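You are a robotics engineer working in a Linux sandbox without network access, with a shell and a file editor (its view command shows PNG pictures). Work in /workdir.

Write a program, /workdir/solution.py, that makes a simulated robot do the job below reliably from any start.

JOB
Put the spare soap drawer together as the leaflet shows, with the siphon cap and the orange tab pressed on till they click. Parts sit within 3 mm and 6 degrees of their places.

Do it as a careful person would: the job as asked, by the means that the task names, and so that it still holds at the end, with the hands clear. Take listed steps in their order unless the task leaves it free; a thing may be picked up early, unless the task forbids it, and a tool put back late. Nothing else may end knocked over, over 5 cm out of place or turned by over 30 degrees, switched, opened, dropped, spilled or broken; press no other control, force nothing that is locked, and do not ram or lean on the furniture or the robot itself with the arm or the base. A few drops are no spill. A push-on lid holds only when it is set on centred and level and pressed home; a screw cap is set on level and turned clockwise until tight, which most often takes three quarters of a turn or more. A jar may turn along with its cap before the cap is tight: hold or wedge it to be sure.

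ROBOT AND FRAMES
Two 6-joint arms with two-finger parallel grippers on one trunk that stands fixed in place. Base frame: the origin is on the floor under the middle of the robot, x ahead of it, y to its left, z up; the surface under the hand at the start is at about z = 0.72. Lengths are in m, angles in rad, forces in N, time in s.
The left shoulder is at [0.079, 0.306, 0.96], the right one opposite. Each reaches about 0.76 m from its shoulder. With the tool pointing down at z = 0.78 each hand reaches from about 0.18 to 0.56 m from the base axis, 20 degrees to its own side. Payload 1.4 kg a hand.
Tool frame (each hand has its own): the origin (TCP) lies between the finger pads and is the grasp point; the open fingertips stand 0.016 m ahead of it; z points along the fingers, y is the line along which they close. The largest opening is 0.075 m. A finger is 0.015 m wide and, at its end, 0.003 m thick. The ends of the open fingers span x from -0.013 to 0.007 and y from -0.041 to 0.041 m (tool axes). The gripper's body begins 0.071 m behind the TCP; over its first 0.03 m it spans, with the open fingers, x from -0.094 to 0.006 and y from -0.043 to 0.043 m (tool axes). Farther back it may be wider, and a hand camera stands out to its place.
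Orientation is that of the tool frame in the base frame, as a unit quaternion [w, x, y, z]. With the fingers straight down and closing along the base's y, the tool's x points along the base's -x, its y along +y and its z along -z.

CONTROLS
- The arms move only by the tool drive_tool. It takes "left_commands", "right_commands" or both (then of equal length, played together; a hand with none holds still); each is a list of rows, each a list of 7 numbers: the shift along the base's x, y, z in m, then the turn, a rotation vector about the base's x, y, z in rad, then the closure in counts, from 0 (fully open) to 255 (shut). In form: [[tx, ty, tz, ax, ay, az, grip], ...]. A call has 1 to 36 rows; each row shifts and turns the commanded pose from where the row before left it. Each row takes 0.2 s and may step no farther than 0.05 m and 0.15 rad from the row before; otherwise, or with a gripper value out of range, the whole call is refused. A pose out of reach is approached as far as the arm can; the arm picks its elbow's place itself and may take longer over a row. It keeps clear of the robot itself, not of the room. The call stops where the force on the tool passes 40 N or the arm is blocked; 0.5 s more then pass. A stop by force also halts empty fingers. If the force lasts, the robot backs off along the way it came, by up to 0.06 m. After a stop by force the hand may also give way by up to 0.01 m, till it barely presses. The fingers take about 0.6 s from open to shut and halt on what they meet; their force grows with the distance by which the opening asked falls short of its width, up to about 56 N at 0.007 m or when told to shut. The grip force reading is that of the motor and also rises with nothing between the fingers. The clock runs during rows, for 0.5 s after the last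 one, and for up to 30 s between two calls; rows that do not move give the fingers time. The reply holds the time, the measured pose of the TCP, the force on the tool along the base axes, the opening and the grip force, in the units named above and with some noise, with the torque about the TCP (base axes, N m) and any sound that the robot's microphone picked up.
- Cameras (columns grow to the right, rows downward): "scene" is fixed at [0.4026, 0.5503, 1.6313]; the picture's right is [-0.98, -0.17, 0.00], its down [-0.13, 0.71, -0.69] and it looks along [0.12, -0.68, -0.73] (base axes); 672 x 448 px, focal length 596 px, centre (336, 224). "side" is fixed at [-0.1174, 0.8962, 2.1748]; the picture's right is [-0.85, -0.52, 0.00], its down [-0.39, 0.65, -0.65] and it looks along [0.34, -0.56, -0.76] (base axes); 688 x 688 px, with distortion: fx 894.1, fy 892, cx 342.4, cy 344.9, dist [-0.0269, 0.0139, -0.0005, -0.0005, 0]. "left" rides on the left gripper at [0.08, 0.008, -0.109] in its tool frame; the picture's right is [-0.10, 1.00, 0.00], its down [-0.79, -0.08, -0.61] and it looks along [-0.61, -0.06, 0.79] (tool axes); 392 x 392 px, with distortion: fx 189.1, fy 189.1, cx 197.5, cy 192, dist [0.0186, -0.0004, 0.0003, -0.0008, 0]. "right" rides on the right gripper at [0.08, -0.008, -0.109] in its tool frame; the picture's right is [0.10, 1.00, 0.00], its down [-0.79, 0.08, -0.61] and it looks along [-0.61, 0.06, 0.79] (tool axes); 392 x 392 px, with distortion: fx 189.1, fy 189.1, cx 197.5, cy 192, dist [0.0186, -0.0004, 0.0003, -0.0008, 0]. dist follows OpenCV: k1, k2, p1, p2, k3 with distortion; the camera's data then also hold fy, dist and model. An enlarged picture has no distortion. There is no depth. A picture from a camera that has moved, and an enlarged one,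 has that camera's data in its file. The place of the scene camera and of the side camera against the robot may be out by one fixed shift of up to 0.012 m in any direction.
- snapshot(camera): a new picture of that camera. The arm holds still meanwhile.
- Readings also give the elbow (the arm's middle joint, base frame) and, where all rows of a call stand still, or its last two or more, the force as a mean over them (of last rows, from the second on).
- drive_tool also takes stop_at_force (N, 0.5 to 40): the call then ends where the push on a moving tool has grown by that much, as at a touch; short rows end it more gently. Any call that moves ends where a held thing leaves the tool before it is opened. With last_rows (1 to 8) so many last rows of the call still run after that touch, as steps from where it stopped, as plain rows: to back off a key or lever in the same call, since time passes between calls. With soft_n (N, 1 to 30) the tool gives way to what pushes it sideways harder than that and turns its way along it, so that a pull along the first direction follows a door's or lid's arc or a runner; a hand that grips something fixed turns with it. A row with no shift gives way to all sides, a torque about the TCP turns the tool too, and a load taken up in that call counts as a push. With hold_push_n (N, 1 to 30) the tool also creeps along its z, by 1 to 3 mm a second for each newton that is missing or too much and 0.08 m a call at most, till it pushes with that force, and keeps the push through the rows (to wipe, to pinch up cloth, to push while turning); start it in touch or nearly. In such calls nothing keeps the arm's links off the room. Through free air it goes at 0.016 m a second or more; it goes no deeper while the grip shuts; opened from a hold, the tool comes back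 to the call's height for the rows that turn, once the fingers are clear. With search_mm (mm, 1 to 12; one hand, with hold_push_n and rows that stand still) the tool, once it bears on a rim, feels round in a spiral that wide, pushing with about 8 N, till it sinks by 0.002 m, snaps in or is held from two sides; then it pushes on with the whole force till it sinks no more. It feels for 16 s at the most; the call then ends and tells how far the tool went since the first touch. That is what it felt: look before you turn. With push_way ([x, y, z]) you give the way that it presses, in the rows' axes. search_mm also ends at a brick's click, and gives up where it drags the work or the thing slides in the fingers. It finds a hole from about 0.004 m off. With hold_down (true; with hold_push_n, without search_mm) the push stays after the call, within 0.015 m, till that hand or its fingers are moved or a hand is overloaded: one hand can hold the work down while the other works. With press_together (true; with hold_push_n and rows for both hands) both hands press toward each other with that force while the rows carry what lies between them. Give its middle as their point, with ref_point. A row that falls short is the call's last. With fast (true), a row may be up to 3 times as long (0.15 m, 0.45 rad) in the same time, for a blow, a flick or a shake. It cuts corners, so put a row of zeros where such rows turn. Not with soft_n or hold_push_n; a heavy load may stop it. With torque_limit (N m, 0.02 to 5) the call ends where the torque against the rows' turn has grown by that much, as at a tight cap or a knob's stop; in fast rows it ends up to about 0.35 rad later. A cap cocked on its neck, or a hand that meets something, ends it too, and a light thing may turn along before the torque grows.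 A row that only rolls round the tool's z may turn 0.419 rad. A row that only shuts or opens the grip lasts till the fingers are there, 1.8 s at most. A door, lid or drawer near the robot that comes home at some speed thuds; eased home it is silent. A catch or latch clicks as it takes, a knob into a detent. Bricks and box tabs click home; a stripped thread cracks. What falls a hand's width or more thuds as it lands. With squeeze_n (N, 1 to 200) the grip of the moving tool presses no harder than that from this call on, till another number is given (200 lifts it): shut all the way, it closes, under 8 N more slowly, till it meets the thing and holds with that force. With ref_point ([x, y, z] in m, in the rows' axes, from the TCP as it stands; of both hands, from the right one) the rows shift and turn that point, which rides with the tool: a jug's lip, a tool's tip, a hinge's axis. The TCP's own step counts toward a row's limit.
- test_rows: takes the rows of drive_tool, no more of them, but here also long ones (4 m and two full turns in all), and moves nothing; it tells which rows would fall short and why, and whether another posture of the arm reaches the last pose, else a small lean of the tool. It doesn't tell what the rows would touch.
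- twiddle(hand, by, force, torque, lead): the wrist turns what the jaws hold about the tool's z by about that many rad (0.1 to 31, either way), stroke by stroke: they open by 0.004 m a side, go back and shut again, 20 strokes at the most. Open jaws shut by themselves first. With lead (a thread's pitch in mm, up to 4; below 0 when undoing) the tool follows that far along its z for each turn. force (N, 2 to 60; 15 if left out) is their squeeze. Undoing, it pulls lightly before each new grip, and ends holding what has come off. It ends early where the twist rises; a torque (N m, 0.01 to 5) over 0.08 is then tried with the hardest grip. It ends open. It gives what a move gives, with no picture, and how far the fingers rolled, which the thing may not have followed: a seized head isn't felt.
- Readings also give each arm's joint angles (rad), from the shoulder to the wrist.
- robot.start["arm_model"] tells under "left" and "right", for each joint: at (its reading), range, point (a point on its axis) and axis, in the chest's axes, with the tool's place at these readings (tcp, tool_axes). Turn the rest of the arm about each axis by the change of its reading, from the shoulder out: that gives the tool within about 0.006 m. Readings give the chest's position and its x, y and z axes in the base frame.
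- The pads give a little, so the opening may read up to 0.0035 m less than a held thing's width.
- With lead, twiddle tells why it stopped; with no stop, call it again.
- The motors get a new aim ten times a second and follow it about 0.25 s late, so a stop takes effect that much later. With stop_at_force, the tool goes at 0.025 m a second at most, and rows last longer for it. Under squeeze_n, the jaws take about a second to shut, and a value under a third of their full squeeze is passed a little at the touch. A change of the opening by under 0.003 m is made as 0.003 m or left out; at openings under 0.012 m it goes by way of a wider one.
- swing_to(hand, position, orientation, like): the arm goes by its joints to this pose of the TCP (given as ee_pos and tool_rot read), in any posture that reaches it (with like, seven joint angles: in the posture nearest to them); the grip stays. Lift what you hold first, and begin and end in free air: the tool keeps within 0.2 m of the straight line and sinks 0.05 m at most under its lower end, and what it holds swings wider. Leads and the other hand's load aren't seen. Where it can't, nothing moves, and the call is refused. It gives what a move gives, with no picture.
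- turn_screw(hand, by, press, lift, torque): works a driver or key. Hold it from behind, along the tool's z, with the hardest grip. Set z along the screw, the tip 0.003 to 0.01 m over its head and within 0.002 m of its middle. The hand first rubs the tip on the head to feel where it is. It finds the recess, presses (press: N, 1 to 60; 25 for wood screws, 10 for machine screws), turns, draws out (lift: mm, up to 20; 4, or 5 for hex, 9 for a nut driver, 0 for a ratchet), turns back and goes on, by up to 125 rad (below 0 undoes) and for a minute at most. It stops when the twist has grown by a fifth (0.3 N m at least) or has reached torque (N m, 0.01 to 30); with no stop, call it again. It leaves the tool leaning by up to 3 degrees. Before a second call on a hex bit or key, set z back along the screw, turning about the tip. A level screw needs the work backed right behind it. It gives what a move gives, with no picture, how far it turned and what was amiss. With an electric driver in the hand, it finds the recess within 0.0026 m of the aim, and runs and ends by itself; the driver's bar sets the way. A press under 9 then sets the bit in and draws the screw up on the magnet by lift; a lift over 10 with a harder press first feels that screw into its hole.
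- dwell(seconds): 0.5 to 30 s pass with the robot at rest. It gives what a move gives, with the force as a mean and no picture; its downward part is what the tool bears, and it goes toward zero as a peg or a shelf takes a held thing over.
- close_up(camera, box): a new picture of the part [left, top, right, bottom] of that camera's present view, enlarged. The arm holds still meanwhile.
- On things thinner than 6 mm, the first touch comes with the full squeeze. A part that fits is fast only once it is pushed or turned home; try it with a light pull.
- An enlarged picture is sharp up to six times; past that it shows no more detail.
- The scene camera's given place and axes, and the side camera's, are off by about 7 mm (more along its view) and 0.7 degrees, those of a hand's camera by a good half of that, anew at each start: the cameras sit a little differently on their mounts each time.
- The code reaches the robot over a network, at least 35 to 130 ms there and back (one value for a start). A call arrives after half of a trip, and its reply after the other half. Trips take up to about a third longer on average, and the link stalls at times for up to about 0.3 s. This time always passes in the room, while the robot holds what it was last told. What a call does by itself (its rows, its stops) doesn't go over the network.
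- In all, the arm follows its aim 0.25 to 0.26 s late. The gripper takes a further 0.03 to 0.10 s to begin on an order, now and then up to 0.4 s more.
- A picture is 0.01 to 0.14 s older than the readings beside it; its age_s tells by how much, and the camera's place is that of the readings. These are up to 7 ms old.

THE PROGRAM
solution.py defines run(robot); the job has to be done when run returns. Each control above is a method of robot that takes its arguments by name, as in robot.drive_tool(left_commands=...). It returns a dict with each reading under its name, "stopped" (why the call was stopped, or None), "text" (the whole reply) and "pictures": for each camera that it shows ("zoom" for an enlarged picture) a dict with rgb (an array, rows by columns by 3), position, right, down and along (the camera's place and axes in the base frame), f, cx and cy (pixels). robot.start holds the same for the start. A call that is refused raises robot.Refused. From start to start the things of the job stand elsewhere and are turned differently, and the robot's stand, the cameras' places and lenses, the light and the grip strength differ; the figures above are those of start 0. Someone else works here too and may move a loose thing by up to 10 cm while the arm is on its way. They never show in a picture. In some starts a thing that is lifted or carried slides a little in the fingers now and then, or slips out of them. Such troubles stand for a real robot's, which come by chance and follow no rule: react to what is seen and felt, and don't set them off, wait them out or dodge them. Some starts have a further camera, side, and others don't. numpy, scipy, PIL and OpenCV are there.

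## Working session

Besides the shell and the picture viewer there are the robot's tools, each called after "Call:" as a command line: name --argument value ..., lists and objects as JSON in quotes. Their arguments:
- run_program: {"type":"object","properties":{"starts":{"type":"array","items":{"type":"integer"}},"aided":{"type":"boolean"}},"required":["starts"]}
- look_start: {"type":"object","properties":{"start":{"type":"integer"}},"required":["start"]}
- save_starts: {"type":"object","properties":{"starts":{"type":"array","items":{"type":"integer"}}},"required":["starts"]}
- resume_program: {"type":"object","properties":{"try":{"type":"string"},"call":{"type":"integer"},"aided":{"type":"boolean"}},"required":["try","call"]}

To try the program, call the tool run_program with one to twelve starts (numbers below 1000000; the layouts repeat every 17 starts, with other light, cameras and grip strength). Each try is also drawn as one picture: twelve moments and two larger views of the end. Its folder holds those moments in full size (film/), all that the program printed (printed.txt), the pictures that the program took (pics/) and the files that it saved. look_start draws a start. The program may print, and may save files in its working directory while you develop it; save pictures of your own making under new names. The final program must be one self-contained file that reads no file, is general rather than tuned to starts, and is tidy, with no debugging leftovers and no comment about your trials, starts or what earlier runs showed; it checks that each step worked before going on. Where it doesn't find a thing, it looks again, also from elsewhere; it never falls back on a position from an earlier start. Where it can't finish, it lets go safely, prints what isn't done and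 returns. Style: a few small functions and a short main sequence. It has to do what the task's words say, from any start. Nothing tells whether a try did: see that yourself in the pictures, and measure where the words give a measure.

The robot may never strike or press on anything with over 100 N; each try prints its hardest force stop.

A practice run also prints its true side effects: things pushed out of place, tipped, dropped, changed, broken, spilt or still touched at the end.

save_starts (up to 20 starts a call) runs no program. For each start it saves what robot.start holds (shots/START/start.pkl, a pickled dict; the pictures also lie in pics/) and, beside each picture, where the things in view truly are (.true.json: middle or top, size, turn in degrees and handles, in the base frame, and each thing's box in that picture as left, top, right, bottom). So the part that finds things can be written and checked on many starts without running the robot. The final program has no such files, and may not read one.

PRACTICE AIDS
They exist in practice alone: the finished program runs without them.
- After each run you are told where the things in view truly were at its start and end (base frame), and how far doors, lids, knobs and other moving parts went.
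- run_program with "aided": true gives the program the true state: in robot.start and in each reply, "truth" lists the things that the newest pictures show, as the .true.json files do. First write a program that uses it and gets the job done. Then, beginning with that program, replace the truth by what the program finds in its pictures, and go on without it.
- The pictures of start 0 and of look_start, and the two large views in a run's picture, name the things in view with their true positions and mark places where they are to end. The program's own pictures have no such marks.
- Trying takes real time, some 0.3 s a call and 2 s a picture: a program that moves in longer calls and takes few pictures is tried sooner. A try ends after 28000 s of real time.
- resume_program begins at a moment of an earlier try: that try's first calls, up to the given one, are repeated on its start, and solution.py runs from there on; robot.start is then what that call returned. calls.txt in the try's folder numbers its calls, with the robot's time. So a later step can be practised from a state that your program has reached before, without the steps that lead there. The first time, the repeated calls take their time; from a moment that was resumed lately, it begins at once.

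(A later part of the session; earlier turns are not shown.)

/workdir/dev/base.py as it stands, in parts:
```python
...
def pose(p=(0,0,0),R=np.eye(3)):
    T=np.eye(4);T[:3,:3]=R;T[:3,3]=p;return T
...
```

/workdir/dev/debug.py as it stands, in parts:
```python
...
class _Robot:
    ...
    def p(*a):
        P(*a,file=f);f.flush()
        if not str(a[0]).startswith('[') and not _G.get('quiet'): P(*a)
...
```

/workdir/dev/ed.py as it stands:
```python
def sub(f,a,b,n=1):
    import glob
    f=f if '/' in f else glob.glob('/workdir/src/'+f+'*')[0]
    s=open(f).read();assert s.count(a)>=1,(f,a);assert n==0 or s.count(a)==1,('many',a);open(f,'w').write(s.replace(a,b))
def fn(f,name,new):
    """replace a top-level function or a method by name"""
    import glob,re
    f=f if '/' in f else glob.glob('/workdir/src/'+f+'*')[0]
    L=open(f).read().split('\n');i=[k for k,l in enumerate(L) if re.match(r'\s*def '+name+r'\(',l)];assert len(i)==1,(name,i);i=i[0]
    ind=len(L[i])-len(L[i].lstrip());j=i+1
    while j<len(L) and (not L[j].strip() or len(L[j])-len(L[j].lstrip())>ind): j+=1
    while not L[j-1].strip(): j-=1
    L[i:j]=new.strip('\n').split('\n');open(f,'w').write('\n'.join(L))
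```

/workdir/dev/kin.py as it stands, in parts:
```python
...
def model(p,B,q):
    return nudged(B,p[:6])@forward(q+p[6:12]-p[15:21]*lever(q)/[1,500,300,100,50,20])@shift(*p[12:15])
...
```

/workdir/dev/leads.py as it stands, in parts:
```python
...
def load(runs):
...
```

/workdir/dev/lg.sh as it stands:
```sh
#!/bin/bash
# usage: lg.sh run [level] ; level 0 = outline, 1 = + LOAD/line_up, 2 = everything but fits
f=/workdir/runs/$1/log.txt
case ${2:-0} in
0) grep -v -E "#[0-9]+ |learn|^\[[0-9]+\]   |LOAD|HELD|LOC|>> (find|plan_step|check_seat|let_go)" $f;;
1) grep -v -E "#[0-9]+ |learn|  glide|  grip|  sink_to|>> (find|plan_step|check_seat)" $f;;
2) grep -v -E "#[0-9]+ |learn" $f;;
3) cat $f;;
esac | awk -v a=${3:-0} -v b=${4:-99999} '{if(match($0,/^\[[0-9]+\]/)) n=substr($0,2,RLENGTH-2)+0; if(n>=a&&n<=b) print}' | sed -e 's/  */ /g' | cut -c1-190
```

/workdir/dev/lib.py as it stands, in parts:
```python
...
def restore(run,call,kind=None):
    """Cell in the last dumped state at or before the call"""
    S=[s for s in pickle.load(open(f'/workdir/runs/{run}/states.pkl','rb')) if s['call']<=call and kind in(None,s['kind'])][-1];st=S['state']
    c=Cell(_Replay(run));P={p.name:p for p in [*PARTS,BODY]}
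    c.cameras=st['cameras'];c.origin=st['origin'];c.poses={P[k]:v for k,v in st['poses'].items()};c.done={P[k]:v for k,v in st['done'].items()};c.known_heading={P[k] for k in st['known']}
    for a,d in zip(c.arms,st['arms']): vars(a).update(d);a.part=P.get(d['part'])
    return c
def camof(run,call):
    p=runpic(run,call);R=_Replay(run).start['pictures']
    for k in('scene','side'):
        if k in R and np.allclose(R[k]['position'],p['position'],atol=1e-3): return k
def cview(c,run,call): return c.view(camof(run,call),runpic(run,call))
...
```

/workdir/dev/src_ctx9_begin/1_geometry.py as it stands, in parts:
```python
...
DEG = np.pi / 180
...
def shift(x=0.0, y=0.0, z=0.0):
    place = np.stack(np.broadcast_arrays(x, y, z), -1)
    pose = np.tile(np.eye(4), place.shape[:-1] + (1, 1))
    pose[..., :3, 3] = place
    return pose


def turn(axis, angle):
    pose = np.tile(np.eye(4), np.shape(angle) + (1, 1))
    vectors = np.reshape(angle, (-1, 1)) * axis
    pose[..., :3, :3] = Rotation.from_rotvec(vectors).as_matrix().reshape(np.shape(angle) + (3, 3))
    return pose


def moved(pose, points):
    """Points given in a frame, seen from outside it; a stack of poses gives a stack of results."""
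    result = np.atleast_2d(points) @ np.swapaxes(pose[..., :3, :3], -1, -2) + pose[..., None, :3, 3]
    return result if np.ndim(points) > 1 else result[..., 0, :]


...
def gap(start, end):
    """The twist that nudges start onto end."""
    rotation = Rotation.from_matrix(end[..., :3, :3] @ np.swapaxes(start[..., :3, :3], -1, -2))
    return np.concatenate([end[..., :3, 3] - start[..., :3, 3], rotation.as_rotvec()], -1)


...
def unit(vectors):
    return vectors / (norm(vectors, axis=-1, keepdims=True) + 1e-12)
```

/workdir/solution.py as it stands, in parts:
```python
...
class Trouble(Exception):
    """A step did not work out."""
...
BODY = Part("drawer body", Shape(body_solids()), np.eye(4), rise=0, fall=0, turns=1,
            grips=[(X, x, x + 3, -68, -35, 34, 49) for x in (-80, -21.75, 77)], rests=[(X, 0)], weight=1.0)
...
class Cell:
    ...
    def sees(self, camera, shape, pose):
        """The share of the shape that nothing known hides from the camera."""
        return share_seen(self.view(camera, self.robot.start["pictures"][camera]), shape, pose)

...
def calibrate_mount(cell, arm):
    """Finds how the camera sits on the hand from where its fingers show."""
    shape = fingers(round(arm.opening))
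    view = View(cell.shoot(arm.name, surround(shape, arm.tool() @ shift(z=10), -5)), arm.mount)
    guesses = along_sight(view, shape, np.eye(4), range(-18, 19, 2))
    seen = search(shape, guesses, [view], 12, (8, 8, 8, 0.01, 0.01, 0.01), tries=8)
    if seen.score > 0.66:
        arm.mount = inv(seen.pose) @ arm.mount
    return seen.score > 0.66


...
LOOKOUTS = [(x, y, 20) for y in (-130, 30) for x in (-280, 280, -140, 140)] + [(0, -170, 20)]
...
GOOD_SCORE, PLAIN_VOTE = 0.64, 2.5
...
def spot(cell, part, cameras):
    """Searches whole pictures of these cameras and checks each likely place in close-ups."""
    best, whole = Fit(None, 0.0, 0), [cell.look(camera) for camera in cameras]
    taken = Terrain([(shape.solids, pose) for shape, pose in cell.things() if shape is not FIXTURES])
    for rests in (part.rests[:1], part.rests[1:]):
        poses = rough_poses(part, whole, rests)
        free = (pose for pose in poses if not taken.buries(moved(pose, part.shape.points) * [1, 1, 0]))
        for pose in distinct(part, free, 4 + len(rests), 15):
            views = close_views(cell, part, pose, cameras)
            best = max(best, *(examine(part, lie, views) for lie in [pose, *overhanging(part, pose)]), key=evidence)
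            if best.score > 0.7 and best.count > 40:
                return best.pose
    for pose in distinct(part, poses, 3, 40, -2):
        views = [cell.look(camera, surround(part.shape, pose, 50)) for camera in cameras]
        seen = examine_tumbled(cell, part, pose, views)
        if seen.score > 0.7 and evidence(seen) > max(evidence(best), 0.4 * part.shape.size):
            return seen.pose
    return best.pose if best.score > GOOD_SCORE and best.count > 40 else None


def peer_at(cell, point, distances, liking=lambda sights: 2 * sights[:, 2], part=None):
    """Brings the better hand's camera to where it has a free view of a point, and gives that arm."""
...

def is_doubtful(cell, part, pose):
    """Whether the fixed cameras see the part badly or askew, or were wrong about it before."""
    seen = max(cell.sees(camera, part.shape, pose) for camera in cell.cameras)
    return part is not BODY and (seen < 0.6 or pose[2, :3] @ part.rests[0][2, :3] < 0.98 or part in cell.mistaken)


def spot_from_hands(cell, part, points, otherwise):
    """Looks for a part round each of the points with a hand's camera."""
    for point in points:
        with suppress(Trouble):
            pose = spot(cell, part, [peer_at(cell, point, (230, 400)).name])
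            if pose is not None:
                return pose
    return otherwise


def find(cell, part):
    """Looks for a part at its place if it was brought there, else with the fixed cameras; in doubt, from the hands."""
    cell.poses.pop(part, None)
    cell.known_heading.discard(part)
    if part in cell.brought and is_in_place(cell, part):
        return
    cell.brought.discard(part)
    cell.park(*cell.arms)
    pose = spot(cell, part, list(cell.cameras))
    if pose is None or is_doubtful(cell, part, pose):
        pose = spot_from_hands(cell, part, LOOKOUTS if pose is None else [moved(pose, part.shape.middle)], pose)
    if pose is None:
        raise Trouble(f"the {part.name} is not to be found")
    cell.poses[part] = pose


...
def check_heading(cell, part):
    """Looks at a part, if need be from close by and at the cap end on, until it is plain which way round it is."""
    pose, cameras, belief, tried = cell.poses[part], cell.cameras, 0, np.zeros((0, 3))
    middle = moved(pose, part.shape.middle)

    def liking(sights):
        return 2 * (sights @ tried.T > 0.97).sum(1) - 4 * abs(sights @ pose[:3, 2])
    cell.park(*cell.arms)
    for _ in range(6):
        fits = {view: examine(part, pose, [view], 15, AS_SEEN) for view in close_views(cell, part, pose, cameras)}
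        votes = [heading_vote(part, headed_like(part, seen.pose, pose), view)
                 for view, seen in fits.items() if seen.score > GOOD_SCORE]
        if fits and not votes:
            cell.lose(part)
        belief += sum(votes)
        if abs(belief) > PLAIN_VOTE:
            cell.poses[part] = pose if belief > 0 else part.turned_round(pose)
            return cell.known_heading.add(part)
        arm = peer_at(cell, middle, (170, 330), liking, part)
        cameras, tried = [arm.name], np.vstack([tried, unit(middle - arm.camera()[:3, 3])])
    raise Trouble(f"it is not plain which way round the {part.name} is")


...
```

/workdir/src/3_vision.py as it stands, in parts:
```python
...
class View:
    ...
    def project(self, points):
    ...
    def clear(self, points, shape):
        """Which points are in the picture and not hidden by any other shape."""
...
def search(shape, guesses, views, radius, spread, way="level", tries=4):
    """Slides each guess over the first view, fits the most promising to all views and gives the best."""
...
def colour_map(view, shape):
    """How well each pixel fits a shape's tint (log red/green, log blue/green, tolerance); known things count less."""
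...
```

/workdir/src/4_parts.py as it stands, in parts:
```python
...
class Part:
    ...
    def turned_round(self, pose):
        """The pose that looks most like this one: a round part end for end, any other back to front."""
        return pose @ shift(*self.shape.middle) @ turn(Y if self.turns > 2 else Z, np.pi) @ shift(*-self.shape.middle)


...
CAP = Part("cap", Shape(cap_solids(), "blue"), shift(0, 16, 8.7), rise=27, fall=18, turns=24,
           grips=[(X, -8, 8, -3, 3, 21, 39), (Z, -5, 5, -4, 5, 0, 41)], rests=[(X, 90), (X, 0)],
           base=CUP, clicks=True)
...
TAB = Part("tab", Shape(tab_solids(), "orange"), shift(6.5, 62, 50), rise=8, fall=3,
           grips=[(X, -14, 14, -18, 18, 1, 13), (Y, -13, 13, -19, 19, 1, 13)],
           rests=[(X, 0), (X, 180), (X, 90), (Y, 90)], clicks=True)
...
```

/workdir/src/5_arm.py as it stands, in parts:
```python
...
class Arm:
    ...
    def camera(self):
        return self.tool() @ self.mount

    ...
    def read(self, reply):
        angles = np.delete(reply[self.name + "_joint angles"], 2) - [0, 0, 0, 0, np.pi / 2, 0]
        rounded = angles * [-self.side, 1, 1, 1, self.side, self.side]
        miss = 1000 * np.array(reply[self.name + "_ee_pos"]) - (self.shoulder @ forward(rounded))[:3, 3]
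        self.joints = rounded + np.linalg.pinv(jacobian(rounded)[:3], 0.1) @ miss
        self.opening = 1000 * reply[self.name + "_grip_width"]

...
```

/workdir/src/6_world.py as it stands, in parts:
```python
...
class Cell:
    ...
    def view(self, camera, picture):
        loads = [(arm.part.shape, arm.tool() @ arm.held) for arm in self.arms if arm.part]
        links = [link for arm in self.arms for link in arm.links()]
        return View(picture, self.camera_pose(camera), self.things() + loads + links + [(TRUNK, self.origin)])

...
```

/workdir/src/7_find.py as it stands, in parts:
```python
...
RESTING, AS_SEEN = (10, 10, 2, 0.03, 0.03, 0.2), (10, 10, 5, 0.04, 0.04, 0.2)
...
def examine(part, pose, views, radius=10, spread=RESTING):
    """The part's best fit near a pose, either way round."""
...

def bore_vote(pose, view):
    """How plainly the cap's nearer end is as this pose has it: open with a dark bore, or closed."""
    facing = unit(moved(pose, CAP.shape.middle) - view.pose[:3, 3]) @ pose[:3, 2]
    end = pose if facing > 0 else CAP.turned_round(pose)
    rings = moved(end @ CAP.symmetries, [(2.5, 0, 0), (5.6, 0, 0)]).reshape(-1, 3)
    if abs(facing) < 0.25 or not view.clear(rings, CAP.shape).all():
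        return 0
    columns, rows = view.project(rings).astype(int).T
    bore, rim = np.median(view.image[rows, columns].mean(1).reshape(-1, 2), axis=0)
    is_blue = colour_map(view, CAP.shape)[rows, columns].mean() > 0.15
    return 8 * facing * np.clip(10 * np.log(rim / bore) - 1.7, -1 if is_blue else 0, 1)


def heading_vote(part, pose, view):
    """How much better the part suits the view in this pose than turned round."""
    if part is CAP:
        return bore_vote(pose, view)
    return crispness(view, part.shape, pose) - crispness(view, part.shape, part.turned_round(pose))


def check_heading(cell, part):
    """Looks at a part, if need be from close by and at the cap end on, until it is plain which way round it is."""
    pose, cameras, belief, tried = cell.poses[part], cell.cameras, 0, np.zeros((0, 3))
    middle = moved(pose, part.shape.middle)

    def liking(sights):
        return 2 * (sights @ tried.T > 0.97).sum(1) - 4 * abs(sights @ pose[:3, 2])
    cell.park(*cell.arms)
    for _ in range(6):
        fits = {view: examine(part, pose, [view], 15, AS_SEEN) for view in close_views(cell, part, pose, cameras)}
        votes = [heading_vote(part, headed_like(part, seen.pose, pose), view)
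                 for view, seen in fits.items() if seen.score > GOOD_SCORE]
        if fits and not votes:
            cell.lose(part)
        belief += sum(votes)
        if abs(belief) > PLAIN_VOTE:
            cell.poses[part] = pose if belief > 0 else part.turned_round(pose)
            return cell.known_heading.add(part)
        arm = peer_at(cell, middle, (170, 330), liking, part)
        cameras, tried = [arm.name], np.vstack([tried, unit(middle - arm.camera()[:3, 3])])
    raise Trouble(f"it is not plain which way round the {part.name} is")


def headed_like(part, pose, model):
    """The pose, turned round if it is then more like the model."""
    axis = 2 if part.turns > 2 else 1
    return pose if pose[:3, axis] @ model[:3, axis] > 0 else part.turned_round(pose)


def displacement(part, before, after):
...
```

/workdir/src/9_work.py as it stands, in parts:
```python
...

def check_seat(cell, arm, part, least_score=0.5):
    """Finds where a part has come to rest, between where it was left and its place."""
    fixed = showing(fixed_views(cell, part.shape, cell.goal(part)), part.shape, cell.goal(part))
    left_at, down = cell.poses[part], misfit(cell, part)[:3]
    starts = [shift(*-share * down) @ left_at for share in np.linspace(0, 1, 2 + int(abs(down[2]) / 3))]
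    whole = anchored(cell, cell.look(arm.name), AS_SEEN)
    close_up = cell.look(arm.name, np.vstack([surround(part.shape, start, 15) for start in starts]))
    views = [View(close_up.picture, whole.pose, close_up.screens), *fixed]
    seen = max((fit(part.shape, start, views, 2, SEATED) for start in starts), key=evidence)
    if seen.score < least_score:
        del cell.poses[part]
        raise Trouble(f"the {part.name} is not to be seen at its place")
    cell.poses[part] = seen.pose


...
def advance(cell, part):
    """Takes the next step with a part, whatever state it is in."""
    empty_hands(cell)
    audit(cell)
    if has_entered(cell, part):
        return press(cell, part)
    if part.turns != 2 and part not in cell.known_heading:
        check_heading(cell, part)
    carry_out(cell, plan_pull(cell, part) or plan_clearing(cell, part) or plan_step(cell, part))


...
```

```bash
cd /workdir && dev/lg.sh 042_start607 2 463 596 | grep -v "HELD f\|LOC" | cut -c1-150
```

```text
[463] << check_seat grid MISFIT [ 0.2 -0.4 0.5 -0.1 -0.1 -0. ]
[463] ADV tab t=2120
[465] >> plan_step tab
[465] << plan_step left tilt 57 w 38.0 cost 6.3 None q [-0.58 0.66 2.78 -1.21 -0.61 -0.9 ]
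[465] >> take
[471] grip calls 1 54.0 ->54.3
[473] glide calls 1 by [ -3.3 -3. -50.7] miss [-1.5 0.4 -3.5 -0.8 0.4 0.3]
[475] glide calls 1 by [ 6.2 4.9 -17.8] miss [-2.1 -0.9 -3.7 -0.6 0.7 0.1]
[476] glide calls 1 by [ 4. 3.4 -2.6] miss [-1.6 -1.4 0.5 -0.3 0.2 -0.1]
[476] sink_to calls 0 by -0.5 short 0.5
[478] glide calls 1 by [ 0.2 -1.6 5.6] miss [-1. -0.6 -3.1 -0.6 0.2 -0.2]
[479] glide calls 1 by [ 2.9 3.1 -3.2] miss [-0.5 -2.4 0.3 -0.5 -0.1 -0.2]
[479] sink_to calls 0 by -0.3 short 0.3
[481] grip calls 1 0 ->37.5
[482] glide calls 1 by [ 0. 0. 25.] miss [-0.2 -0.1 -2.1 -0.3 0.2 0. ]
[483] >> seat left
[484] glide calls 1 by [ 0. 0. 10.] miss [-1.2 -0.4 -3. -0.3 0.2 0.1]
[489] CATCHUP [-0.36 0.73 -0.54] [ 0.05 0.01 -0.13 -0.03 -0.01 -0. ]
[492] HELD+ f420 0.57/0.79/0.79 0.79 129 [-1.4 0.2 0.2 -0.3 0.2 0.2] open 37.5 
[492] LOAD tab vs entry [-4.4 0.9 30.1 0.1 0.2 0.2]
[493] glide calls 1 by [ 4.4 -0.8 -18.2] miss [ 4.2 -0.7 5.9 0.3 0.1 -0.5]
[493] sink_to calls 0 by 1.6 short -1.6
[501] line_up calls 8 miss 0.17 h 10.8 q [-0.25 1.26 0.64 0.77 -0.92 -1.09]
[505] HELD+ f429 0.85/0.87/0.87 0.87 125 [ 0.2 0.1 0. -0.1 -0.1 0.3] open 37.5 
[505] LOAD tab vs entry [ 1.9 3.7 11.9 0.8 -0.3 0.4]
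[505] sink_to calls 0 by 7.7 short -7.7
[508] sink_to calls 1 by 10.8 short -6.2
[518] sink_to calls 1 by 16.8 short 7.0
[520] sink_to calls 1 by 20.0 short 0.7
[525] line_up calls 20 miss 1.05 h -2.5 q [-0.25 1.28 0.65 0.76 -0.92 -1.1 ]
[529] HELD+ f437 0.83/0.82/0.82 0.83 125 [ 0.2 0.1 0. -0. -0. 0. ] open 37.5 
[529] LOAD tab vs entry [ 0.2 -0.2 -2.8 0. 0.2 0.1]
[530] glide calls 1 by [-0.3 0.3 14.8] miss [ 0.7 2.8 11.3 0.6 0.1 -0.1]
[530] sink_to calls 0 by -3.8 short 3.8
[534] sink_to calls 2 by 16.7 short -5.0
[538] sink_to calls 3 by 19.2 short -4.8
[542] sink_to calls 0 by 1.0 short -1.0
[546] line_up calls 16 miss 0.77 h 10.2 q [-0.25 1.25 0.66 0.76 -0.93 -1.1 ]
[550] HELD+ f445 0.86/0.86/0.86 0.86 123 [-0.2 0. 0. 0. 0. 0. ] open 37.5 
[550] LOAD tab vs entry [-0.1 3.3 11.2 1.1 -0.4 0.1]
[551] sink_to calls 1 by 8.4 short 3.8
[556] line_up calls 6 miss 0.55 h 8.8 q [-0.25 1.25 0.68 0.75 -0.93 -1.1 ]
[558] CATCHUP [-1.44 0.83 -0.43] [-0.01 -0.02 -0.5 0.03 -0.01 0.01]
[562] HELD+ f453 0.83/0.84/0.84 0.84 123 [-0.2 0. 0. 0. 0. 0.1] open 37.5 
[562] LOAD tab vs entry [ 1.7 4.5 12. 1.7 -0.6 0. ]
[564] line_up calls 2 miss 0.59 h 7.8 q [-0.25 1.26 0.66 0.76 -0.93 -1.11]
[568] HELD+ f461 0.85/0.84/0.86 0.86 123 [-0.1 0. 0. 0.1 0. 0.1] open 37.5 
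[568] LOAD tab vs entry [ 1. 2.3 7.8 1.1 -0.3 0.1]
[571] sink_to calls 3 by -16.7 short 2.4
[574] CATCHUP [-2.75 -0.01 -1.54] [-0.02 -0.06 -0.64 0.78 0.21 0.02]
[577] HELD+ f469 0.86/0.85/0.85 0.86 124 [ 0. 0. 0. 0. 0. -0.] open 37.5 
[577] LOAD tab vs entry [ 0.2 -0.1 -4.1 -0.1 -0.1 0.1]
[578] glide calls 1 by [-0.2 0.1 16.1] miss [ 2.3 4.6 16.1 1.2 -0.4 -0.2]
[579] line_up calls 1 miss 0.88 h 3.4 q [-0.25 1.28 0.62 0.8 -0.93 -1.11]
[583] HELD+ f477 0.83/0.83/0.83 0.84 125 [-0.1 0. 0. -0. -0. -0.1] open 37.5 
[583] LOAD tab vs entry [ 0. -0.6 2.5 0.1 -0. -0.2]
[585] sink_to calls 2 by -11.5 short 1.7
[589] HELD+ f485 0.80/0.80/0.80 0.81 123 [-0.3 0.1 0.1 0. 0.1 0.1] open 37.5 
[589] LOAD tab vs entry [ 0.8 -0.1 -6.7 -0.3 -0.5 -0.5]
[589] >> let_go left
[590] grip calls 1 56 ->56.4
[591] glide calls 1 by [-0.1 -0.1 35. ] miss [-0.5 -2.5 -5.3 -0.9 0.8 0. ]
[591] >> check_seat left tab
[595] << check_seat tab MISFIT [ 0.5 -0.1 1.5 0.3 -1.4 -0.6]
[595] ADV tab t=2681
```

```bash
cd /workdir && cp -r src dev/src_before_tabvote && python3 - <<'P'
exec(open('dev/ed.py').read())
sub('4','''        """The pose that looks most like this one: a round part end for end, any other back to front."""
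        return pose @ shift(*self.shape.middle) @ turn(Y if self.turns > 2 else Z, np.pi) @ shift(*-self.shape.middle)''',
'''        """The pose that looks most like this one: a push-on part upside down, any other back to front."""
        return pose @ shift(*self.shape.middle) @ turn(Y if self.clicks else Z, np.pi) @ shift(*-self.shape.middle)''')
fn('7','bore_vote','''
def socket_vote(part, pose, view):
    """How plainly the nearer end of a push-on part is as this pose has it: with a dark socket, or closed."""
    facing = unit(moved(pose, part.shape.middle) - view.pose[:3, 3]) @ pose[:3, 2]
    end = (pose if facing > 0 else part.turned_round(pose)) @ turn(Z, np.arange(0, 360, 15) * DEG)
    rings = moved(end, [2.5 * X, (part.shape.corners[:, 0].max() - 2.4) * X]).reshape(-1, 3)
    if abs(facing) < 0.25 or not view.clear(rings, part.shape).all():
        return 0
    columns, rows = view.project(rings).astype(int).T
    socket, rim = np.median(view.image[rows, columns].mean(1).reshape(-1, 2), axis=0)
    on_the_part = colour_map(view, part.shape)[rows, columns].mean() > 0.15
    return 8 * facing * np.clip(10 * np.log(rim / socket) - 1.7, -1 if on_the_part else 0, 1)
''')
sub('7','''    if part is CAP:
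        return bore_vote(pose, view)''','''    if part.clicks:
        return socket_vote(part, pose, view)''')
fn('7','headed_like','''
def headed_like(part, pose, model):
    """Of the poses that look like this one, the nearest to the model."""
    alike = np.concatenate([lie @ part.symmetries for lie in (pose, part.turned_round(pose))])
    return alike[norm(gap(model, alike)[:, 3:], axis=1).argmin()]
''')
sub('7','if need be from close by and at the cap end on, until','if need be from close by and end on, until')
sub('9','if part.turns != 2 and part not in cell.known_heading:','if (part.clicks or part.turns == 1) and part not in cell.known_heading:')
sub('9','least_score=0.5','least_score=0.58')
P
cat > /tmp/t1.py <<'P'
exec(open('/workdir/dev/lib.py').read())
run='042_start405'
calls=[int(l.split()[0]) for l in open(f'/workdir/runs/{run}/calls.txt') if l.split()[-1] in('snapshot','close_up')]
S=pickle.load(open(f'/workdir/runs/{run}/states.pkl','rb'))
print([(s['call'],s.get('part')) for s in S if s['kind']=='adv'])
def ratio(part,pose,view):
    facing = unit(moved(pose, part.shape.middle) - view.pose[:3, 3]) @ pose[:3, 2]
    end = (pose if facing > 0 else part.turned_round(pose)) @ turn(Z, np.arange(0, 360, 15) * DEG)
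    rings = moved(end, [2.5 * X, (part.shape.corners[:, 0].max() - 2.4) * X]).reshape(-1, 3)
    columns, rows = view.project(rings).astype(int).T
    socket, rim = np.median(view.image[rows, columns].mean(1).reshape(-1, 2), axis=0)
    return round(facing,2),round(float(10*np.log(rim/socket)),2)
for st,cs in ((415,[416,417]),(445,[446,447,450,451]),(787,[788,789,792,793]),(648,[645,646,649,650]),(931,[932,933])):
    c=restore(run,st,'adv')
    for k in cs:
        if k in calls and camof(run,k):
            v=cview(c,run,k);f=examine(TAB,c.poses[TAB],[v],15,AS_SEEN);p=headed_like(TAB,f.pose,c.poses[TAB])
            print(st,k,camof(run,k),'up',round(p[2,2],2),'%.2f'%f.score,ratio(TAB,p,v),round(socket_vote(TAB,p,v),1))
P
python3 /tmp/t1.py
```

```text
[(35, 'gate'), (84, 'gate'), (134, 'sieve'), (154, 'sieve'), (202, 'cup'), (255, 'cap'), (287, 'cap'), (330, 'cap'), (355, 'grid'), (415, 'tab'), (445, 'tab'), (593, 'tab'), (648, 'tab'), (679, 'tab'), (705, 'tab'), (726, 'tab'), (787, 'tab'), (844, 'tab'), (874, 'tab'), (931, 'tab'), (960, 'panel'), (992, 'panel')]
415 416 scene up -0.95 0.86 (np.float64(0.68), 0.02) -5.5
415 417 side up -0.95 0.74 (np.float64(0.79), 0.3) -6.4
445 446 scene up 0.01 0.87 (np.float64(0.76), -1.13) 0
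445 447 side up -0.0 0.90 (np.float64(0.72), 0.8) -5.1
445 450 scene up 0.01 0.85 (np.float64(0.76), 0.43) 0
445 451 side up 0.0 0.92 (np.float64(0.72), -0.45) -5.7
787 788 scene up -0.0 0.95 (np.float64(0.71), -0.62) 0
787 789 side up -0.01 0.88 (np.float64(0.73), 1.62) 0
787 793 scene up -0.0 0.00 (np.float64(0.71), 7.49) 0
648 645 side up 1.0 0.79 (np.float64(-0.7), 7.25) 0
648 646 scene up 1.0 0.69 (np.float64(-0.71), -1.35) 5.7
648 649 scene up 1.0 0.80 (np.float64(-0.71), 8.05) 0
648 650 side up 1.0 0.74 (np.float64(-0.69), 7.66) 0
931 932 scene up 1.0 0.83 (np.float64(-0.7), 4.21) 0
931 933 side up 1.0 0.79 (np.float64(-0.68), 0.42) 0
```

```bash
cd /workdir && cat > /tmp/t2.py <<'P'
exec(open('/tmp/t1.py').read().split("run='042")[0]);exec("def ratio"+open('/tmp/t1.py').read().split("def ratio")[1].split("for st,cs")[0])
import re
for d in sorted(glob.glob('/workdir/runs/04[12]_start*')):
    run=d.split('/')[-1];L=open(d+'/log.txt').read()
    a=int(re.search(r'\[(\d+)\] >> find tab',L)[1]);b=int(re.search(r'\[(\d+)\] << find tab',L)[1])
    S=[s for s in pickle.load(open(d+'/states.pkl','rb')) if 'tab' in s['state']['poses']]
    if not S: continue
    c=restore(run,a,'adv');pose=S[0]['state']['poses']['tab']
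    calls=[int(l.split()[0]) for l in open(d+'/calls.txt') if l.split()[-1] in('close_up',)]
    out=[]
    for k in [k for k in calls if a<k<=b and camof(run,k)][:2]:
        v=cview(c,run,k);f=examine(TAB,pose,[v],15,AS_SEEN);p=headed_like(TAB,f.pose,pose)
        out.append('%s up %.1f %.2f r %.2f v %.1f'%(camof(run,k),p[2,2],f.score,ratio(TAB,p,v)[1],socket_vote(TAB,p,v)))
    print(run,' | '.join(out))
P
python3 /tmp/t2.py
```

```text
041_start400 scene up 1.0 0.87 r -0.04 v 6.9
041_start401 scene up 1.0 0.84 r 0.03 v 4.6 | side up 1.0 0.82 r -0.03 v 4.5
041_start402 scene up 1.0 0.88 r -0.08 v 5.1 | side up 1.0 0.81 r 0.20 v 0.0
041_start403 scene up 0.9 0.86 r -0.06 v 7.7
041_start404 scene up 1.0 0.88 r 0.07 v 5.2 | side up 1.0 0.90 r 0.16 v 0.0
041_start405 scene up 1.0 0.90 r 0.03 v 5.1 | side up 1.0 0.85 r -0.04 v 6.2
041_start406 scene up 1.0 0.86 r 0.15 v 6.2 | side up 1.0 0.75 r -0.02 v 7.6
041_start407 scene up 0.9 0.87 r -0.02 v 4.8 | side up 0.9 0.89 r -0.03 v 4.4
041_start408 scene up 1.0 0.84 r 0.08 v 6.0 | side up 1.0 0.80 r -0.05 v 5.3
041_start409 scene up 1.0 0.82 r 0.03 v 5.4 | side up 1.0 0.77 r 0.08 v 5.5
041_start410 scene up 1.0 0.88 r 0.08 v 5.6 | side up 1.0 0.80 r 0.01 v 6.6
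041_start411 scene up 1.0 0.74 r -0.04 v 6.2
042_start309 side up 1.0 0.79 r -0.03 v 6.8
042_start403 scene up 0.9 0.86 r -0.06 v 7.7
042_start405 scene up -1.0 0.77 r -0.10 v -5.2 | side up -1.0 0.73 r -0.17 v -6.0
042_start411 scene up 1.0 0.74 r -0.04 v 6.2
042_start412 scene up 1.0 0.86 r -0.06 v 5.1 | side up 1.0 0.82 r 0.07 v 5.0
042_start413 scene up 1.0 0.86 r -0.06 v 7.0 | side up 1.0 0.85 r 0.20 v 0.0
042_start414 side up 0.9 0.78 r 0.12 v 5.0
042_start415 scene up 1.0 0.82 r 0.00 v 5.6 | side up 1.0 0.00 r 0.06 v 0.0
042_start416 scene up 1.0 0.80 r 0.07 v 6.9 | side up 1.0 0.82 r 0.07 v 6.8
042_start602 scene up 1.0 0.83 r 0.09 v 4.3 | side up 1.0 0.68 r -0.01 v 0.0
042_start607 scene up 0.9 0.77 r 0.10 v 5.9 | side up 0.9 0.87 r 0.03 v 3.9
042_start609 scene up 1.0 0.88 r -0.01 v 4.3
```

```bash
cd /workdir && python3 - <<'P'
exec(open('dev/ed.py').read())
sub('7','''            if best.score > 0.7 and best.count > 40:
                return best.pose''','''            if best.score > 0.7 and best.count > 40:
                return best''')
sub('7','''            return seen.pose
    return best.pose if best.score > GOOD_SCORE and best.count > 40 else None''','''            return seen
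    return best if best.score > GOOD_SCORE and best.count > 40 else None''')
fn('7','is_doubtful','''
def is_doubtful(cell, part, seen):
    """Whether the fixed cameras see little of the part, or see it askew and poorly, or were wrong about it before."""
    share = max(cell.sees(camera, part.shape, seen.pose) for camera in cell.cameras)
    askew = seen.pose[2, :3] @ part.rests[0][2, :3] < 0.98
    return part is not BODY and (share < 0.6 or (askew and seen.score < 0.82) or part in cell.mistaken)
''')
fn('7','spot_from_hands','''
def spot_from_hands(cell, part, points):
    """Looks for a part round each of the points with a hand's camera."""
    for point in points:
        with suppress(Trouble):
            seen = spot(cell, part, [peer_at(cell, point, (230, 400)).name])
            if seen:
                return seen
    return None
''')
sub('7','''    pose = spot(cell, part, list(cell.cameras))
    if pose is None or is_doubtful(cell, part, pose):
        pose = spot_from_hands(cell, part, LOOKOUTS if pose is None else [moved(pose, part.shape.middle)], pose)
    if pose is None:
        raise Trouble(f"the {part.name} is not to be found")
    cell.poses[part] = pose
''','''    seen = spot(cell, part, list(cell.cameras))
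    if not seen or is_doubtful(cell, part, seen):
        seen = spot_from_hands(cell, part, [moved(seen.pose, part.shape.middle)] if seen else LOOKOUTS) or seen
    if not seen:
        raise Trouble(f"the {part.name} is not to be found")
    cell.poses[part] = seen.pose
''')
sub('7','        if fits and not votes:','        if len(tried) and fits and not votes:')
P
./build.sh && python3 -m pyflakes solution.py; awk 'length>120' solution.py; cat src/5_arm.py
```

```text
# ---------------------------------------------------------------- arms

LOW = np.array([-2.5, -1.5, 0.42, -1.535, -1.535, -2.059])
HIGH = np.array([2.5, 2.0, 3.0, 1.535, 1.535, 2.059])
UPPER_ARM, FOREARM, ELBOW_KINK = 264.0, np.hypot(245, 60), np.arctan2(60, 245)
WRIST_TO_TOOL = shift(-44, 0, -166.3) @ np.diag([-1.0, 1, -1, 1])

LINKS = [Shape([block(76, 84, -50, 305)]), Shape([box(-40, 285, -44, 44, 10, 100)]),
         Shape([box(-38, 98, -38, 38, -112, 20)]),
         Shape([box(-97, 7, -44, 44, -101, -55), block(70, 70, -166, -101, x=-44), box(0, 70, -11, 11, -126, -112)]),
         Shape([block(24, 24, -24, -2)])]
HAND_SPINE = [(0, 0, 0), (80, 0, -110), (-44, 0, -166), (-44, 0, -240)]
HAND_FLANKS = [(x, y, -60) for x in (0, -88) for y in (-55, 55)]


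def link_poses(joints):
    """Upper arm, forearm, wrist and tool in the frame of the shoulder's upright axis."""
    q = np.moveaxis(joints, -1, 0)
    upper = turn(Z, q[0]) @ shift(20) @ turn(Y, q[1])
    fore = upper @ shift(z=UPPER_ARM) @ turn(Y, q[2] - np.pi / 2)
    wrist = fore @ shift(245, 0, 60) @ turn(Y, q[3] - np.pi / 2)
    return upper, fore, wrist, wrist @ shift(z=-74) @ turn(X, q[4]) @ turn(Z, q[5]) @ WRIST_TO_TOOL


def forward(joints):
    return link_poses(joints)[3]


def inverse(poses):
    """Joint angles for tool poses in the shoulder frame; out of reach, the arm comes out straight."""
    wrist = poses @ inv(WRIST_TO_TOOL)
    x, y, z = np.moveaxis(wrist[..., :3, 3], -1, 0)
    swing = np.arctan2(y, x)
    cos, sin = np.cos(swing)[..., None], np.sin(swing)[..., None]
    ahead = cos * wrist[..., 0, :] + sin * wrist[..., 1, :]
    left = cos * wrist[..., 1, :] - sin * wrist[..., 0, :]
    pitch = np.arctan2(ahead[..., 2], wrist[..., 2, 2])
    out, up = np.hypot(x, y) - 20 + 74 * np.sin(pitch), z + 74 * np.cos(pitch)
    bend = np.arccos(((out ** 2 + up ** 2 - UPPER_ARM ** 2 - FOREARM ** 2)
                      / (2 * UPPER_ARM * FOREARM)).clip(-1, 1))
    lean = np.arctan2(out, up) - np.arctan2(FOREARM * np.sin(bend), UPPER_ARM + FOREARM * np.cos(bend))
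    elbow = bend + ELBOW_KINK
    return np.stack([swing, lean, elbow, (pitch - lean - elbow) % (2 * np.pi) - np.pi,
                     np.arcsin((-left[..., 2]).clip(-1, 1)), np.arctan2(left[..., 0], left[..., 1])], -1)


def jacobian(joints):
    return gap(forward(joints), forward(joints + 1e-4 * np.eye(6))).T / 1e-4


def camera_mount(side):
    return frame((80, 8 * side, -110), (-0.0967 * side, 0.9953, 0), (-0.7867, -0.0764 * side, -0.6126),
                 (-0.6097, -0.0598 * side, 0.7904))


@lru_cache(64)
def hand_hull(opening, side):
    """Points on the outside of the hand in the tool frame; all but the fingers have a margin."""
    points = []
    for z in (15.2, 12, 8.5, 5, 1, -5, -12, -21, -30, -40, -48, -55, -68):
        x0, x1, inner, outer = (np.interp(z, FINGER[:, 0], column) for column in FINGER.T[1:])
        across = np.linspace(x0, x1, 2 + int((x1 - x0) / (5 if z > 15 else 16)))
        points += [(x, way * (opening / 2 + y), z) for x in across for y in (inner + 1, outer) for way in (-1, 1)]
    points += [(x, y, z) for x in (-99, -45, 11) for y in np.linspace(-47, 47, 9) for z in (-65, -84)]
    points += [(-44 + 34 * np.cos(a), 34 * np.sin(a), z) for a in np.arange(8) * np.pi / 4 for z in (-120, -190)]
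    points += [(x + 5, 0.1 * side * x + y, -107) for x in range(0, 80, 10) for y in (-6, 6)]
    cube = np.array([(x, y, z) for x in (-13, 0, 13) for y in (-13, 0, 13) for z in (-25, -12, 1)])
    return np.vstack([points, moved(camera_mount(side), cube)])


def eased(start, end, pace=0.1):
    """Steps from start to end that begin and finish gently and are at most `pace` long."""
    count = int(1.5 * np.abs(end - start).max() / pace) + 2
    return start + np.multiply.outer((1 - np.cos(np.arange(1, count + 1) * np.pi / count)) / 2, end - start)


SHOULDER = np.eye(6)[1]
PARKED, ASIDE = np.array([[0, -0.5, 2.15, 1.25, 0, 0], [0.7, 0.3, 1.4, 1.3, 0, 0]])
STIFFNESS = 1000 * np.array([80, 80, 80, 10, 10, 10])
LEADS = DEG * np.array([[0.45, 0.7, 0.7, 0.45, 0.65, 0.55], [-0.45, -0.8, -0.6, -0.75, -0.65, -0.6]])
STRETCHED_LEADS = DEG * np.outer([0.35, -1.7], SHOULDER)
SAME_WAY_GAIN, OTHER_WAY_GAIN = np.array([[0.45, 0.33, 0.33, 0.33, 0.2, 0.2], [0.1, 0.12, 0.12, 0.12, 0.05, 0.05]])
PLANAR = np.array([0, 1, 1, 1, 0, 0], bool)
RUN_UP = DEG * np.array([0.8, 2.0, 1.2, -1.5, 1.5, 1.5])
SCATTER = DEG * np.array([0.04, 0, 0, 0, 0.1, 0.1])
SIDEWAYS_SETS = np.array([(a, 0, 0, 0, b, c) for a, b, c in np.ndindex(2, 2, 2)], bool)
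WIGGLE, WIGGLE_RATES = DEG * np.array([0.7, 0, 0, 1.4, 1.3, 1.8]), np.array([0.45, 0, 0, 0.7, 0.45, 0.9])
MODEL_SPREAD = np.r_[15, 15, 8, 0.01, 0.01, 0.03, [0.04] * 6, 3, 3, 3]


class Arm:
    """One arm: its calibrated kinematics and a servo that makes up for the joints' friction."""

    def __init__(self, robot, name):
        self.robot, self.name, self.side = robot, name, 1 if name == "left" else -1
        self.shoulder = shift(60, 300 * self.side, 960)
        self.mount = camera_mount(self.side)
        self.leads, self.closure, self.clicks, self.sightings = LEADS, 0, 0, []
        self.part = self.held = self.width = None
        self.read(robot.start)
        self.aim, self.reported_mount = self.joints, self.mount_as_reported(robot.start["pictures"][name])
        self.stand_at(np.eye(4))

    def stand_at(self, origin):
        self.base = self.nominal_base = origin @ self.shoulder
        self.offsets, self.flange = np.zeros(6), np.eye(4)

    def tool(self, joints=None):
        return self.base @ forward((self.joints if joints is None else joints) + self.offsets) @ self.flange

    def camera(self):
        return self.tool() @ self.mount

    def links(self):
        poses = [*(self.base @ np.array(link_poses(self.joints + self.offsets)[:3])), self.tool()]
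        return [*zip(LINKS, [*poses, self.camera()]), (fingers(round(self.opening)), self.tool())]

    def hull(self):
        """Points on the outside of the hand and of what it holds, in the tool frame."""
        load = [moved(self.held, self.part.shape.points[::4])] if self.part else []
        return np.vstack([hand_hull(round(self.opening), self.side)] + load)

    def solve(self, poses):
        return inverse(inv(self.base) @ poses @ inv(self.flange)) - self.offsets

    def leeway(self, poses):
        """How far each joint would stay from its limits."""
        joints = self.solve(poses)
        return np.minimum(joints - LOW + self.offsets.clip(None, 0), HIGH - joints - self.offsets.clip(0))

    def room(self, poses):
        return self.leeway(poses).min(-1)

    def keeps_off_robot(self, poses):
        """Whether the hand would stay clear of the trunk, of the parked other arm and of the stand's edge."""
        hand = moved(self.shoulder @ inv(self.base) @ poses, HAND_SPINE + HAND_FLANKS)
        spine = hand[..., :len(HAND_SPINE), None, :2]
        apart = (norm(spine - [(0, 0), (200, -300 * self.side)], axis=-1) > [230, 215]) & (spine[..., 0] > 150)
        return apart.all((-1, -2)) & (norm((hand[..., ::2] - [165, 835]).clip(0), axis=-1) > 42).all(-1)

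    def strain(self, poses, least=0.06):
        """A cost that grows towards the joints' limits; infinite just before them and near the robot itself."""
        leeway = self.leeway(poses)
        able = leeway.min(-1) > least
        able[able] = self.keeps_off_robot(poses[able])
        return np.where(able, (0.45 - leeway).clip(0) ** 2 @ [8, 8, 14, 8, 8, 8], np.inf)

    def slopes(self, joints, held=np.eye(4)):
        """How a frame that rides with the tool moves with each joint."""
        return gap(self.tool(joints) @ held, self.tool(joints + 1e-4 * np.eye(6)) @ held).T / 1e-4

    def learn(self, tool):
        """Refits the kinematics to all poses in which the tool was seen, exactly for this last one."""
        self.sightings.append((self.joints, tool))
        joints, tools = map(np.array, zip(*self.sightings))
        alike = np.exp(-(norm(joints[:, None] - joints, axis=2) / 0.15) ** 2).sum(1, keepdims=True)

        def misses(model):
            model = model * MODEL_SPREAD
            self.base, self.offsets = nudged(self.nominal_base, model[:6]), model[6:12]
            self.flange = shift(*model[12:])
            errors = gap(self.tool(joints), tools) / np.repeat([1.5, 0.005], 3) / np.sqrt(alike)
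            return np.r_[errors.ravel(), model / MODEL_SPREAD]
        misses(least_squares(misses, np.zeros(15), loss="soft_l1", f_scale=2).x)
        self.flange = self.flange @ inv(self.tool()) @ tool

    def read(self, reply):
        angles = np.delete(reply[self.name + "_joint angles"], 2) - [0, 0, 0, 0, np.pi / 2, 0]
        rounded = angles * [-self.side, 1, 1, 1, self.side, self.side]
        miss = 1000 * np.array(reply[self.name + "_ee_pos"]) - (self.shoulder @ forward(rounded))[:3, 3]
        self.joints = rounded + np.linalg.pinv(jacobian(rounded)[:3], 0.1) @ miss
        self.opening = 1000 * reply[self.name + "_grip_width"]

    def mount_as_reported(self, picture):
        return (inv(self.shoulder @ forward(self.joints)) @ reported_pose(picture))[:3, 3]

    def has_crept(self, picture):
        """Whether the hand's picture was taken off where the joints were last read; if so, reads them anew."""
        crept = norm(self.mount_as_reported(picture) - self.reported_mount) > 0.9
        if crept:
            self.read(self.robot.dwell(seconds=1.0))
        return crept

    def friction(self, joints):
        """How far the middle of each joint's dead band lies off the joint, and that band's half width."""
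        forth, back = self.leads + STRETCHED_LEADS * (norm(link_poses(joints)[2][:2, 3]) / 500) ** 2
        return (forth + back) / 2, (forth - back).clip(0.3 * DEG) / 2

    def rest_aim(self):
        return self.joints + self.friction(self.joints)[0]

    def drive(self, rows, **options):
        reply = self.robot.drive_tool(**{self.name + "_commands": [[*row, self.closure] for row in rows]}, **options)
        self.read(reply)
        self.clicks += "click" in reply["text"] or "snap" in reply["text"]
        return reply

    def play(self, aims, **options):
        """Leads the motors' aim through these joint angles."""
        poses, rows = forward(np.vstack([self.aim, aims])), []
        for step in gap(poses[:-1], poses[1:]):
            count = int(max(norm(step[:3]) / 49, norm(step[3:]) / 0.149)) + 1
            rows += [(step * np.repeat([0.001, 1], 3) / count).tolist()] * count
        for first in range(0, len(rows), 36):
            reply = self.drive(rows[first:first + 36], **options)
            if self.part and (self.opening < self.width / 2 - 1 or "left the tool" in reply["text"]):
                self.aim, self.part = self.joints, None
                raise Trouble("the part slipped out of the fingers")
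            if reply["stopped"]:
                self.aim = self.joints
                raise Stopped(f"the {self.name} arm met something")
            if "would meet" in reply["text"]:
                self.drive([[0.015, 0.015 * self.side, 0.03, 0, 0, 0]])
                self.aim = self.rest_aim()
                raise Trouble(f"the {self.name} arm came too near the robot itself")
        self.aim = self.rest_aim() if "out of reach" in reply["text"] else aims[-1]

    def follow(self, *stretches, free=True):
        """Leads each joint by its dead band and relaxes at the end; learns from moves in free air."""
        path = np.vstack([self.joints, *stretches])
        moving = np.ptp(path, axis=0) > 0.05 * DEG
        ways = np.sign(np.diff(path, axis=0))
        for k in range(1, len(ways)):
            ways[k] = np.where(ways[k] == 0, ways[k - 1], ways[k])
        sag, band = self.friction(path[-1])
        aims = path[1:] + ways * band
        self.play(np.where(moving, sag + [*aims, aims[-1], aims[-1], path[-1]], self.aim))
        short = (path[-1] - self.joints) * moving * free
        if abs(short).max() > 4 * DEG:
            self.aim = self.rest_aim()
        else:
            gains = np.where([ways[-1] > 0, ways[-1] < 0], SAME_WAY_GAIN, OTHER_WAY_GAIN)
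            self.leads = (self.leads + gains * short.clip(-1.5 * DEG, 1.5 * DEG)).clip(-3 * DEG, 3 * DEG)

    def go(self, joints, pace=0.1):
        self.follow(eased(self.joints, joints, pace))

    def glide(self, pose, pace=8.0, free=True, chosen=True):
        """Moves the tool along a straight line, as far as the chosen joints allow."""
        start = self.tool()
        twists = eased(np.zeros(6), gap(start, pose) * np.repeat([1, 200], 3), pace) / np.repeat([1, 200], 3)
        path = self.solve(np.array([nudged(start, twist) for twist in twists]))
        self.follow(np.where(chosen, path.clip(LOW + 0.02, HIGH - 0.02), self.joints), free=free)

    def grip(self, opening, force=200):
        self.closure = int(round(255 * (1 - min(opening, 75) / 75)))
        self.play([self.aim] * 4, squeeze_n=force)

    def raised(self, joints, height):
        """The joints with the shoulder alone leant back till the tool is so much higher."""
        return joints + SHOULDER * height / self.slopes(joints)[2, 1]

    def run_in(self, target, chosen):
        """Brings the chosen joints to the target, always from the same side and at the same pace."""
        end, run = np.where(chosen, target, self.joints), RUN_UP * chosen
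        self.follow(eased(self.joints, end - run), eased(end - run, end, 0.012))

    def steer(self, target, slopes, tolerance):
        """Trims the joints that act sideways till they would put the held frame right."""
        for _ in range(10):
            miss = slopes @ ((target - self.joints) * ~PLANAR)
            steps = np.array([np.linalg.pinv(slopes * chosen) @ miss for chosen in SIDEWAYS_SETS])
            left = norm(miss - steps @ slopes.T, axis=1)
            best = np.argmin(left ** 2 + SIDEWAYS_SETS @ (SCATTER * norm(slopes, axis=0)) ** 2)
            if left[0] < tolerance or best == 0:
                break
            self.run_in(self.joints + steps[best], SIDEWAYS_SETS[best])

    def drop_miss(self, target, slopes):
        """How far off the held frame would land if the shoulder alone brought it down."""
        miss = slopes @ (target - self.joints)
        return norm(miss - slopes[:, 1] * miss[2] / slopes[2, 1])

    def line_up(self, target, slopes, height, tolerance):
        """Comes down to `height` above the target until the shoulder alone would land well on it."""
        for attempt in range(10):
            allowed = tolerance * (1 + attempt / 6)
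            if norm(slopes @ ((target - self.joints) * ~PLANAR)) > 0.8 * allowed:
                self.sink_to(self.tool(target)[2, 3] + height + 15, 8)
                self.steer(target, slopes, 0.6 * allowed)
            self.run_in(self.raised(target, height), PLANAR)
            if self.drop_miss(target, slopes) < allowed:
                break

    def sink_to(self, height, tolerance):
        """Brings the tool to a height by the shoulder alone, leaning a little on whatever is in the way."""
        lead = 0
        for _ in range(3):
            short = height - self.tool()[2, 3]
            if abs(short) > tolerance:
                lead = lead if lead * short > 0 else 0
                self.follow(eased(self.joints, self.raised(self.joints, short + lead), 0.008), free=short > 0)
                lead += 0.6 * np.clip(height - self.tool()[2, 3], -4, 4)

    def bearing(self, force, held):
        """The aim at which the arm presses `held` down with this force where it stands."""
        sag, band = self.friction(self.joints)
        leads = -force * self.slopes(self.joints, held)[2] / STIFFNESS
        return self.joints + sag + leads + band * np.tanh(leads / band)

    def bear(self, force, held, wiggle=0.0):
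        """Presses `held` down where it stands, wiggling if asked, and relaxes."""
        aim, light = self.bearing(force, held), self.bearing(min(force, 6), held)
        rocking = wiggle * WIGGLE * np.sin(np.outer(np.arange(28 if wiggle else 5), WIGGLE_RATES))
        with suppress(Stopped):
            self.play([*eased(self.aim, aim, 0.05), *(aim + rocking), *eased(aim, light)])
        self.play(eased(self.aim, self.rest_aim(), 0.08))
python3.13: No module named pyflakes
```

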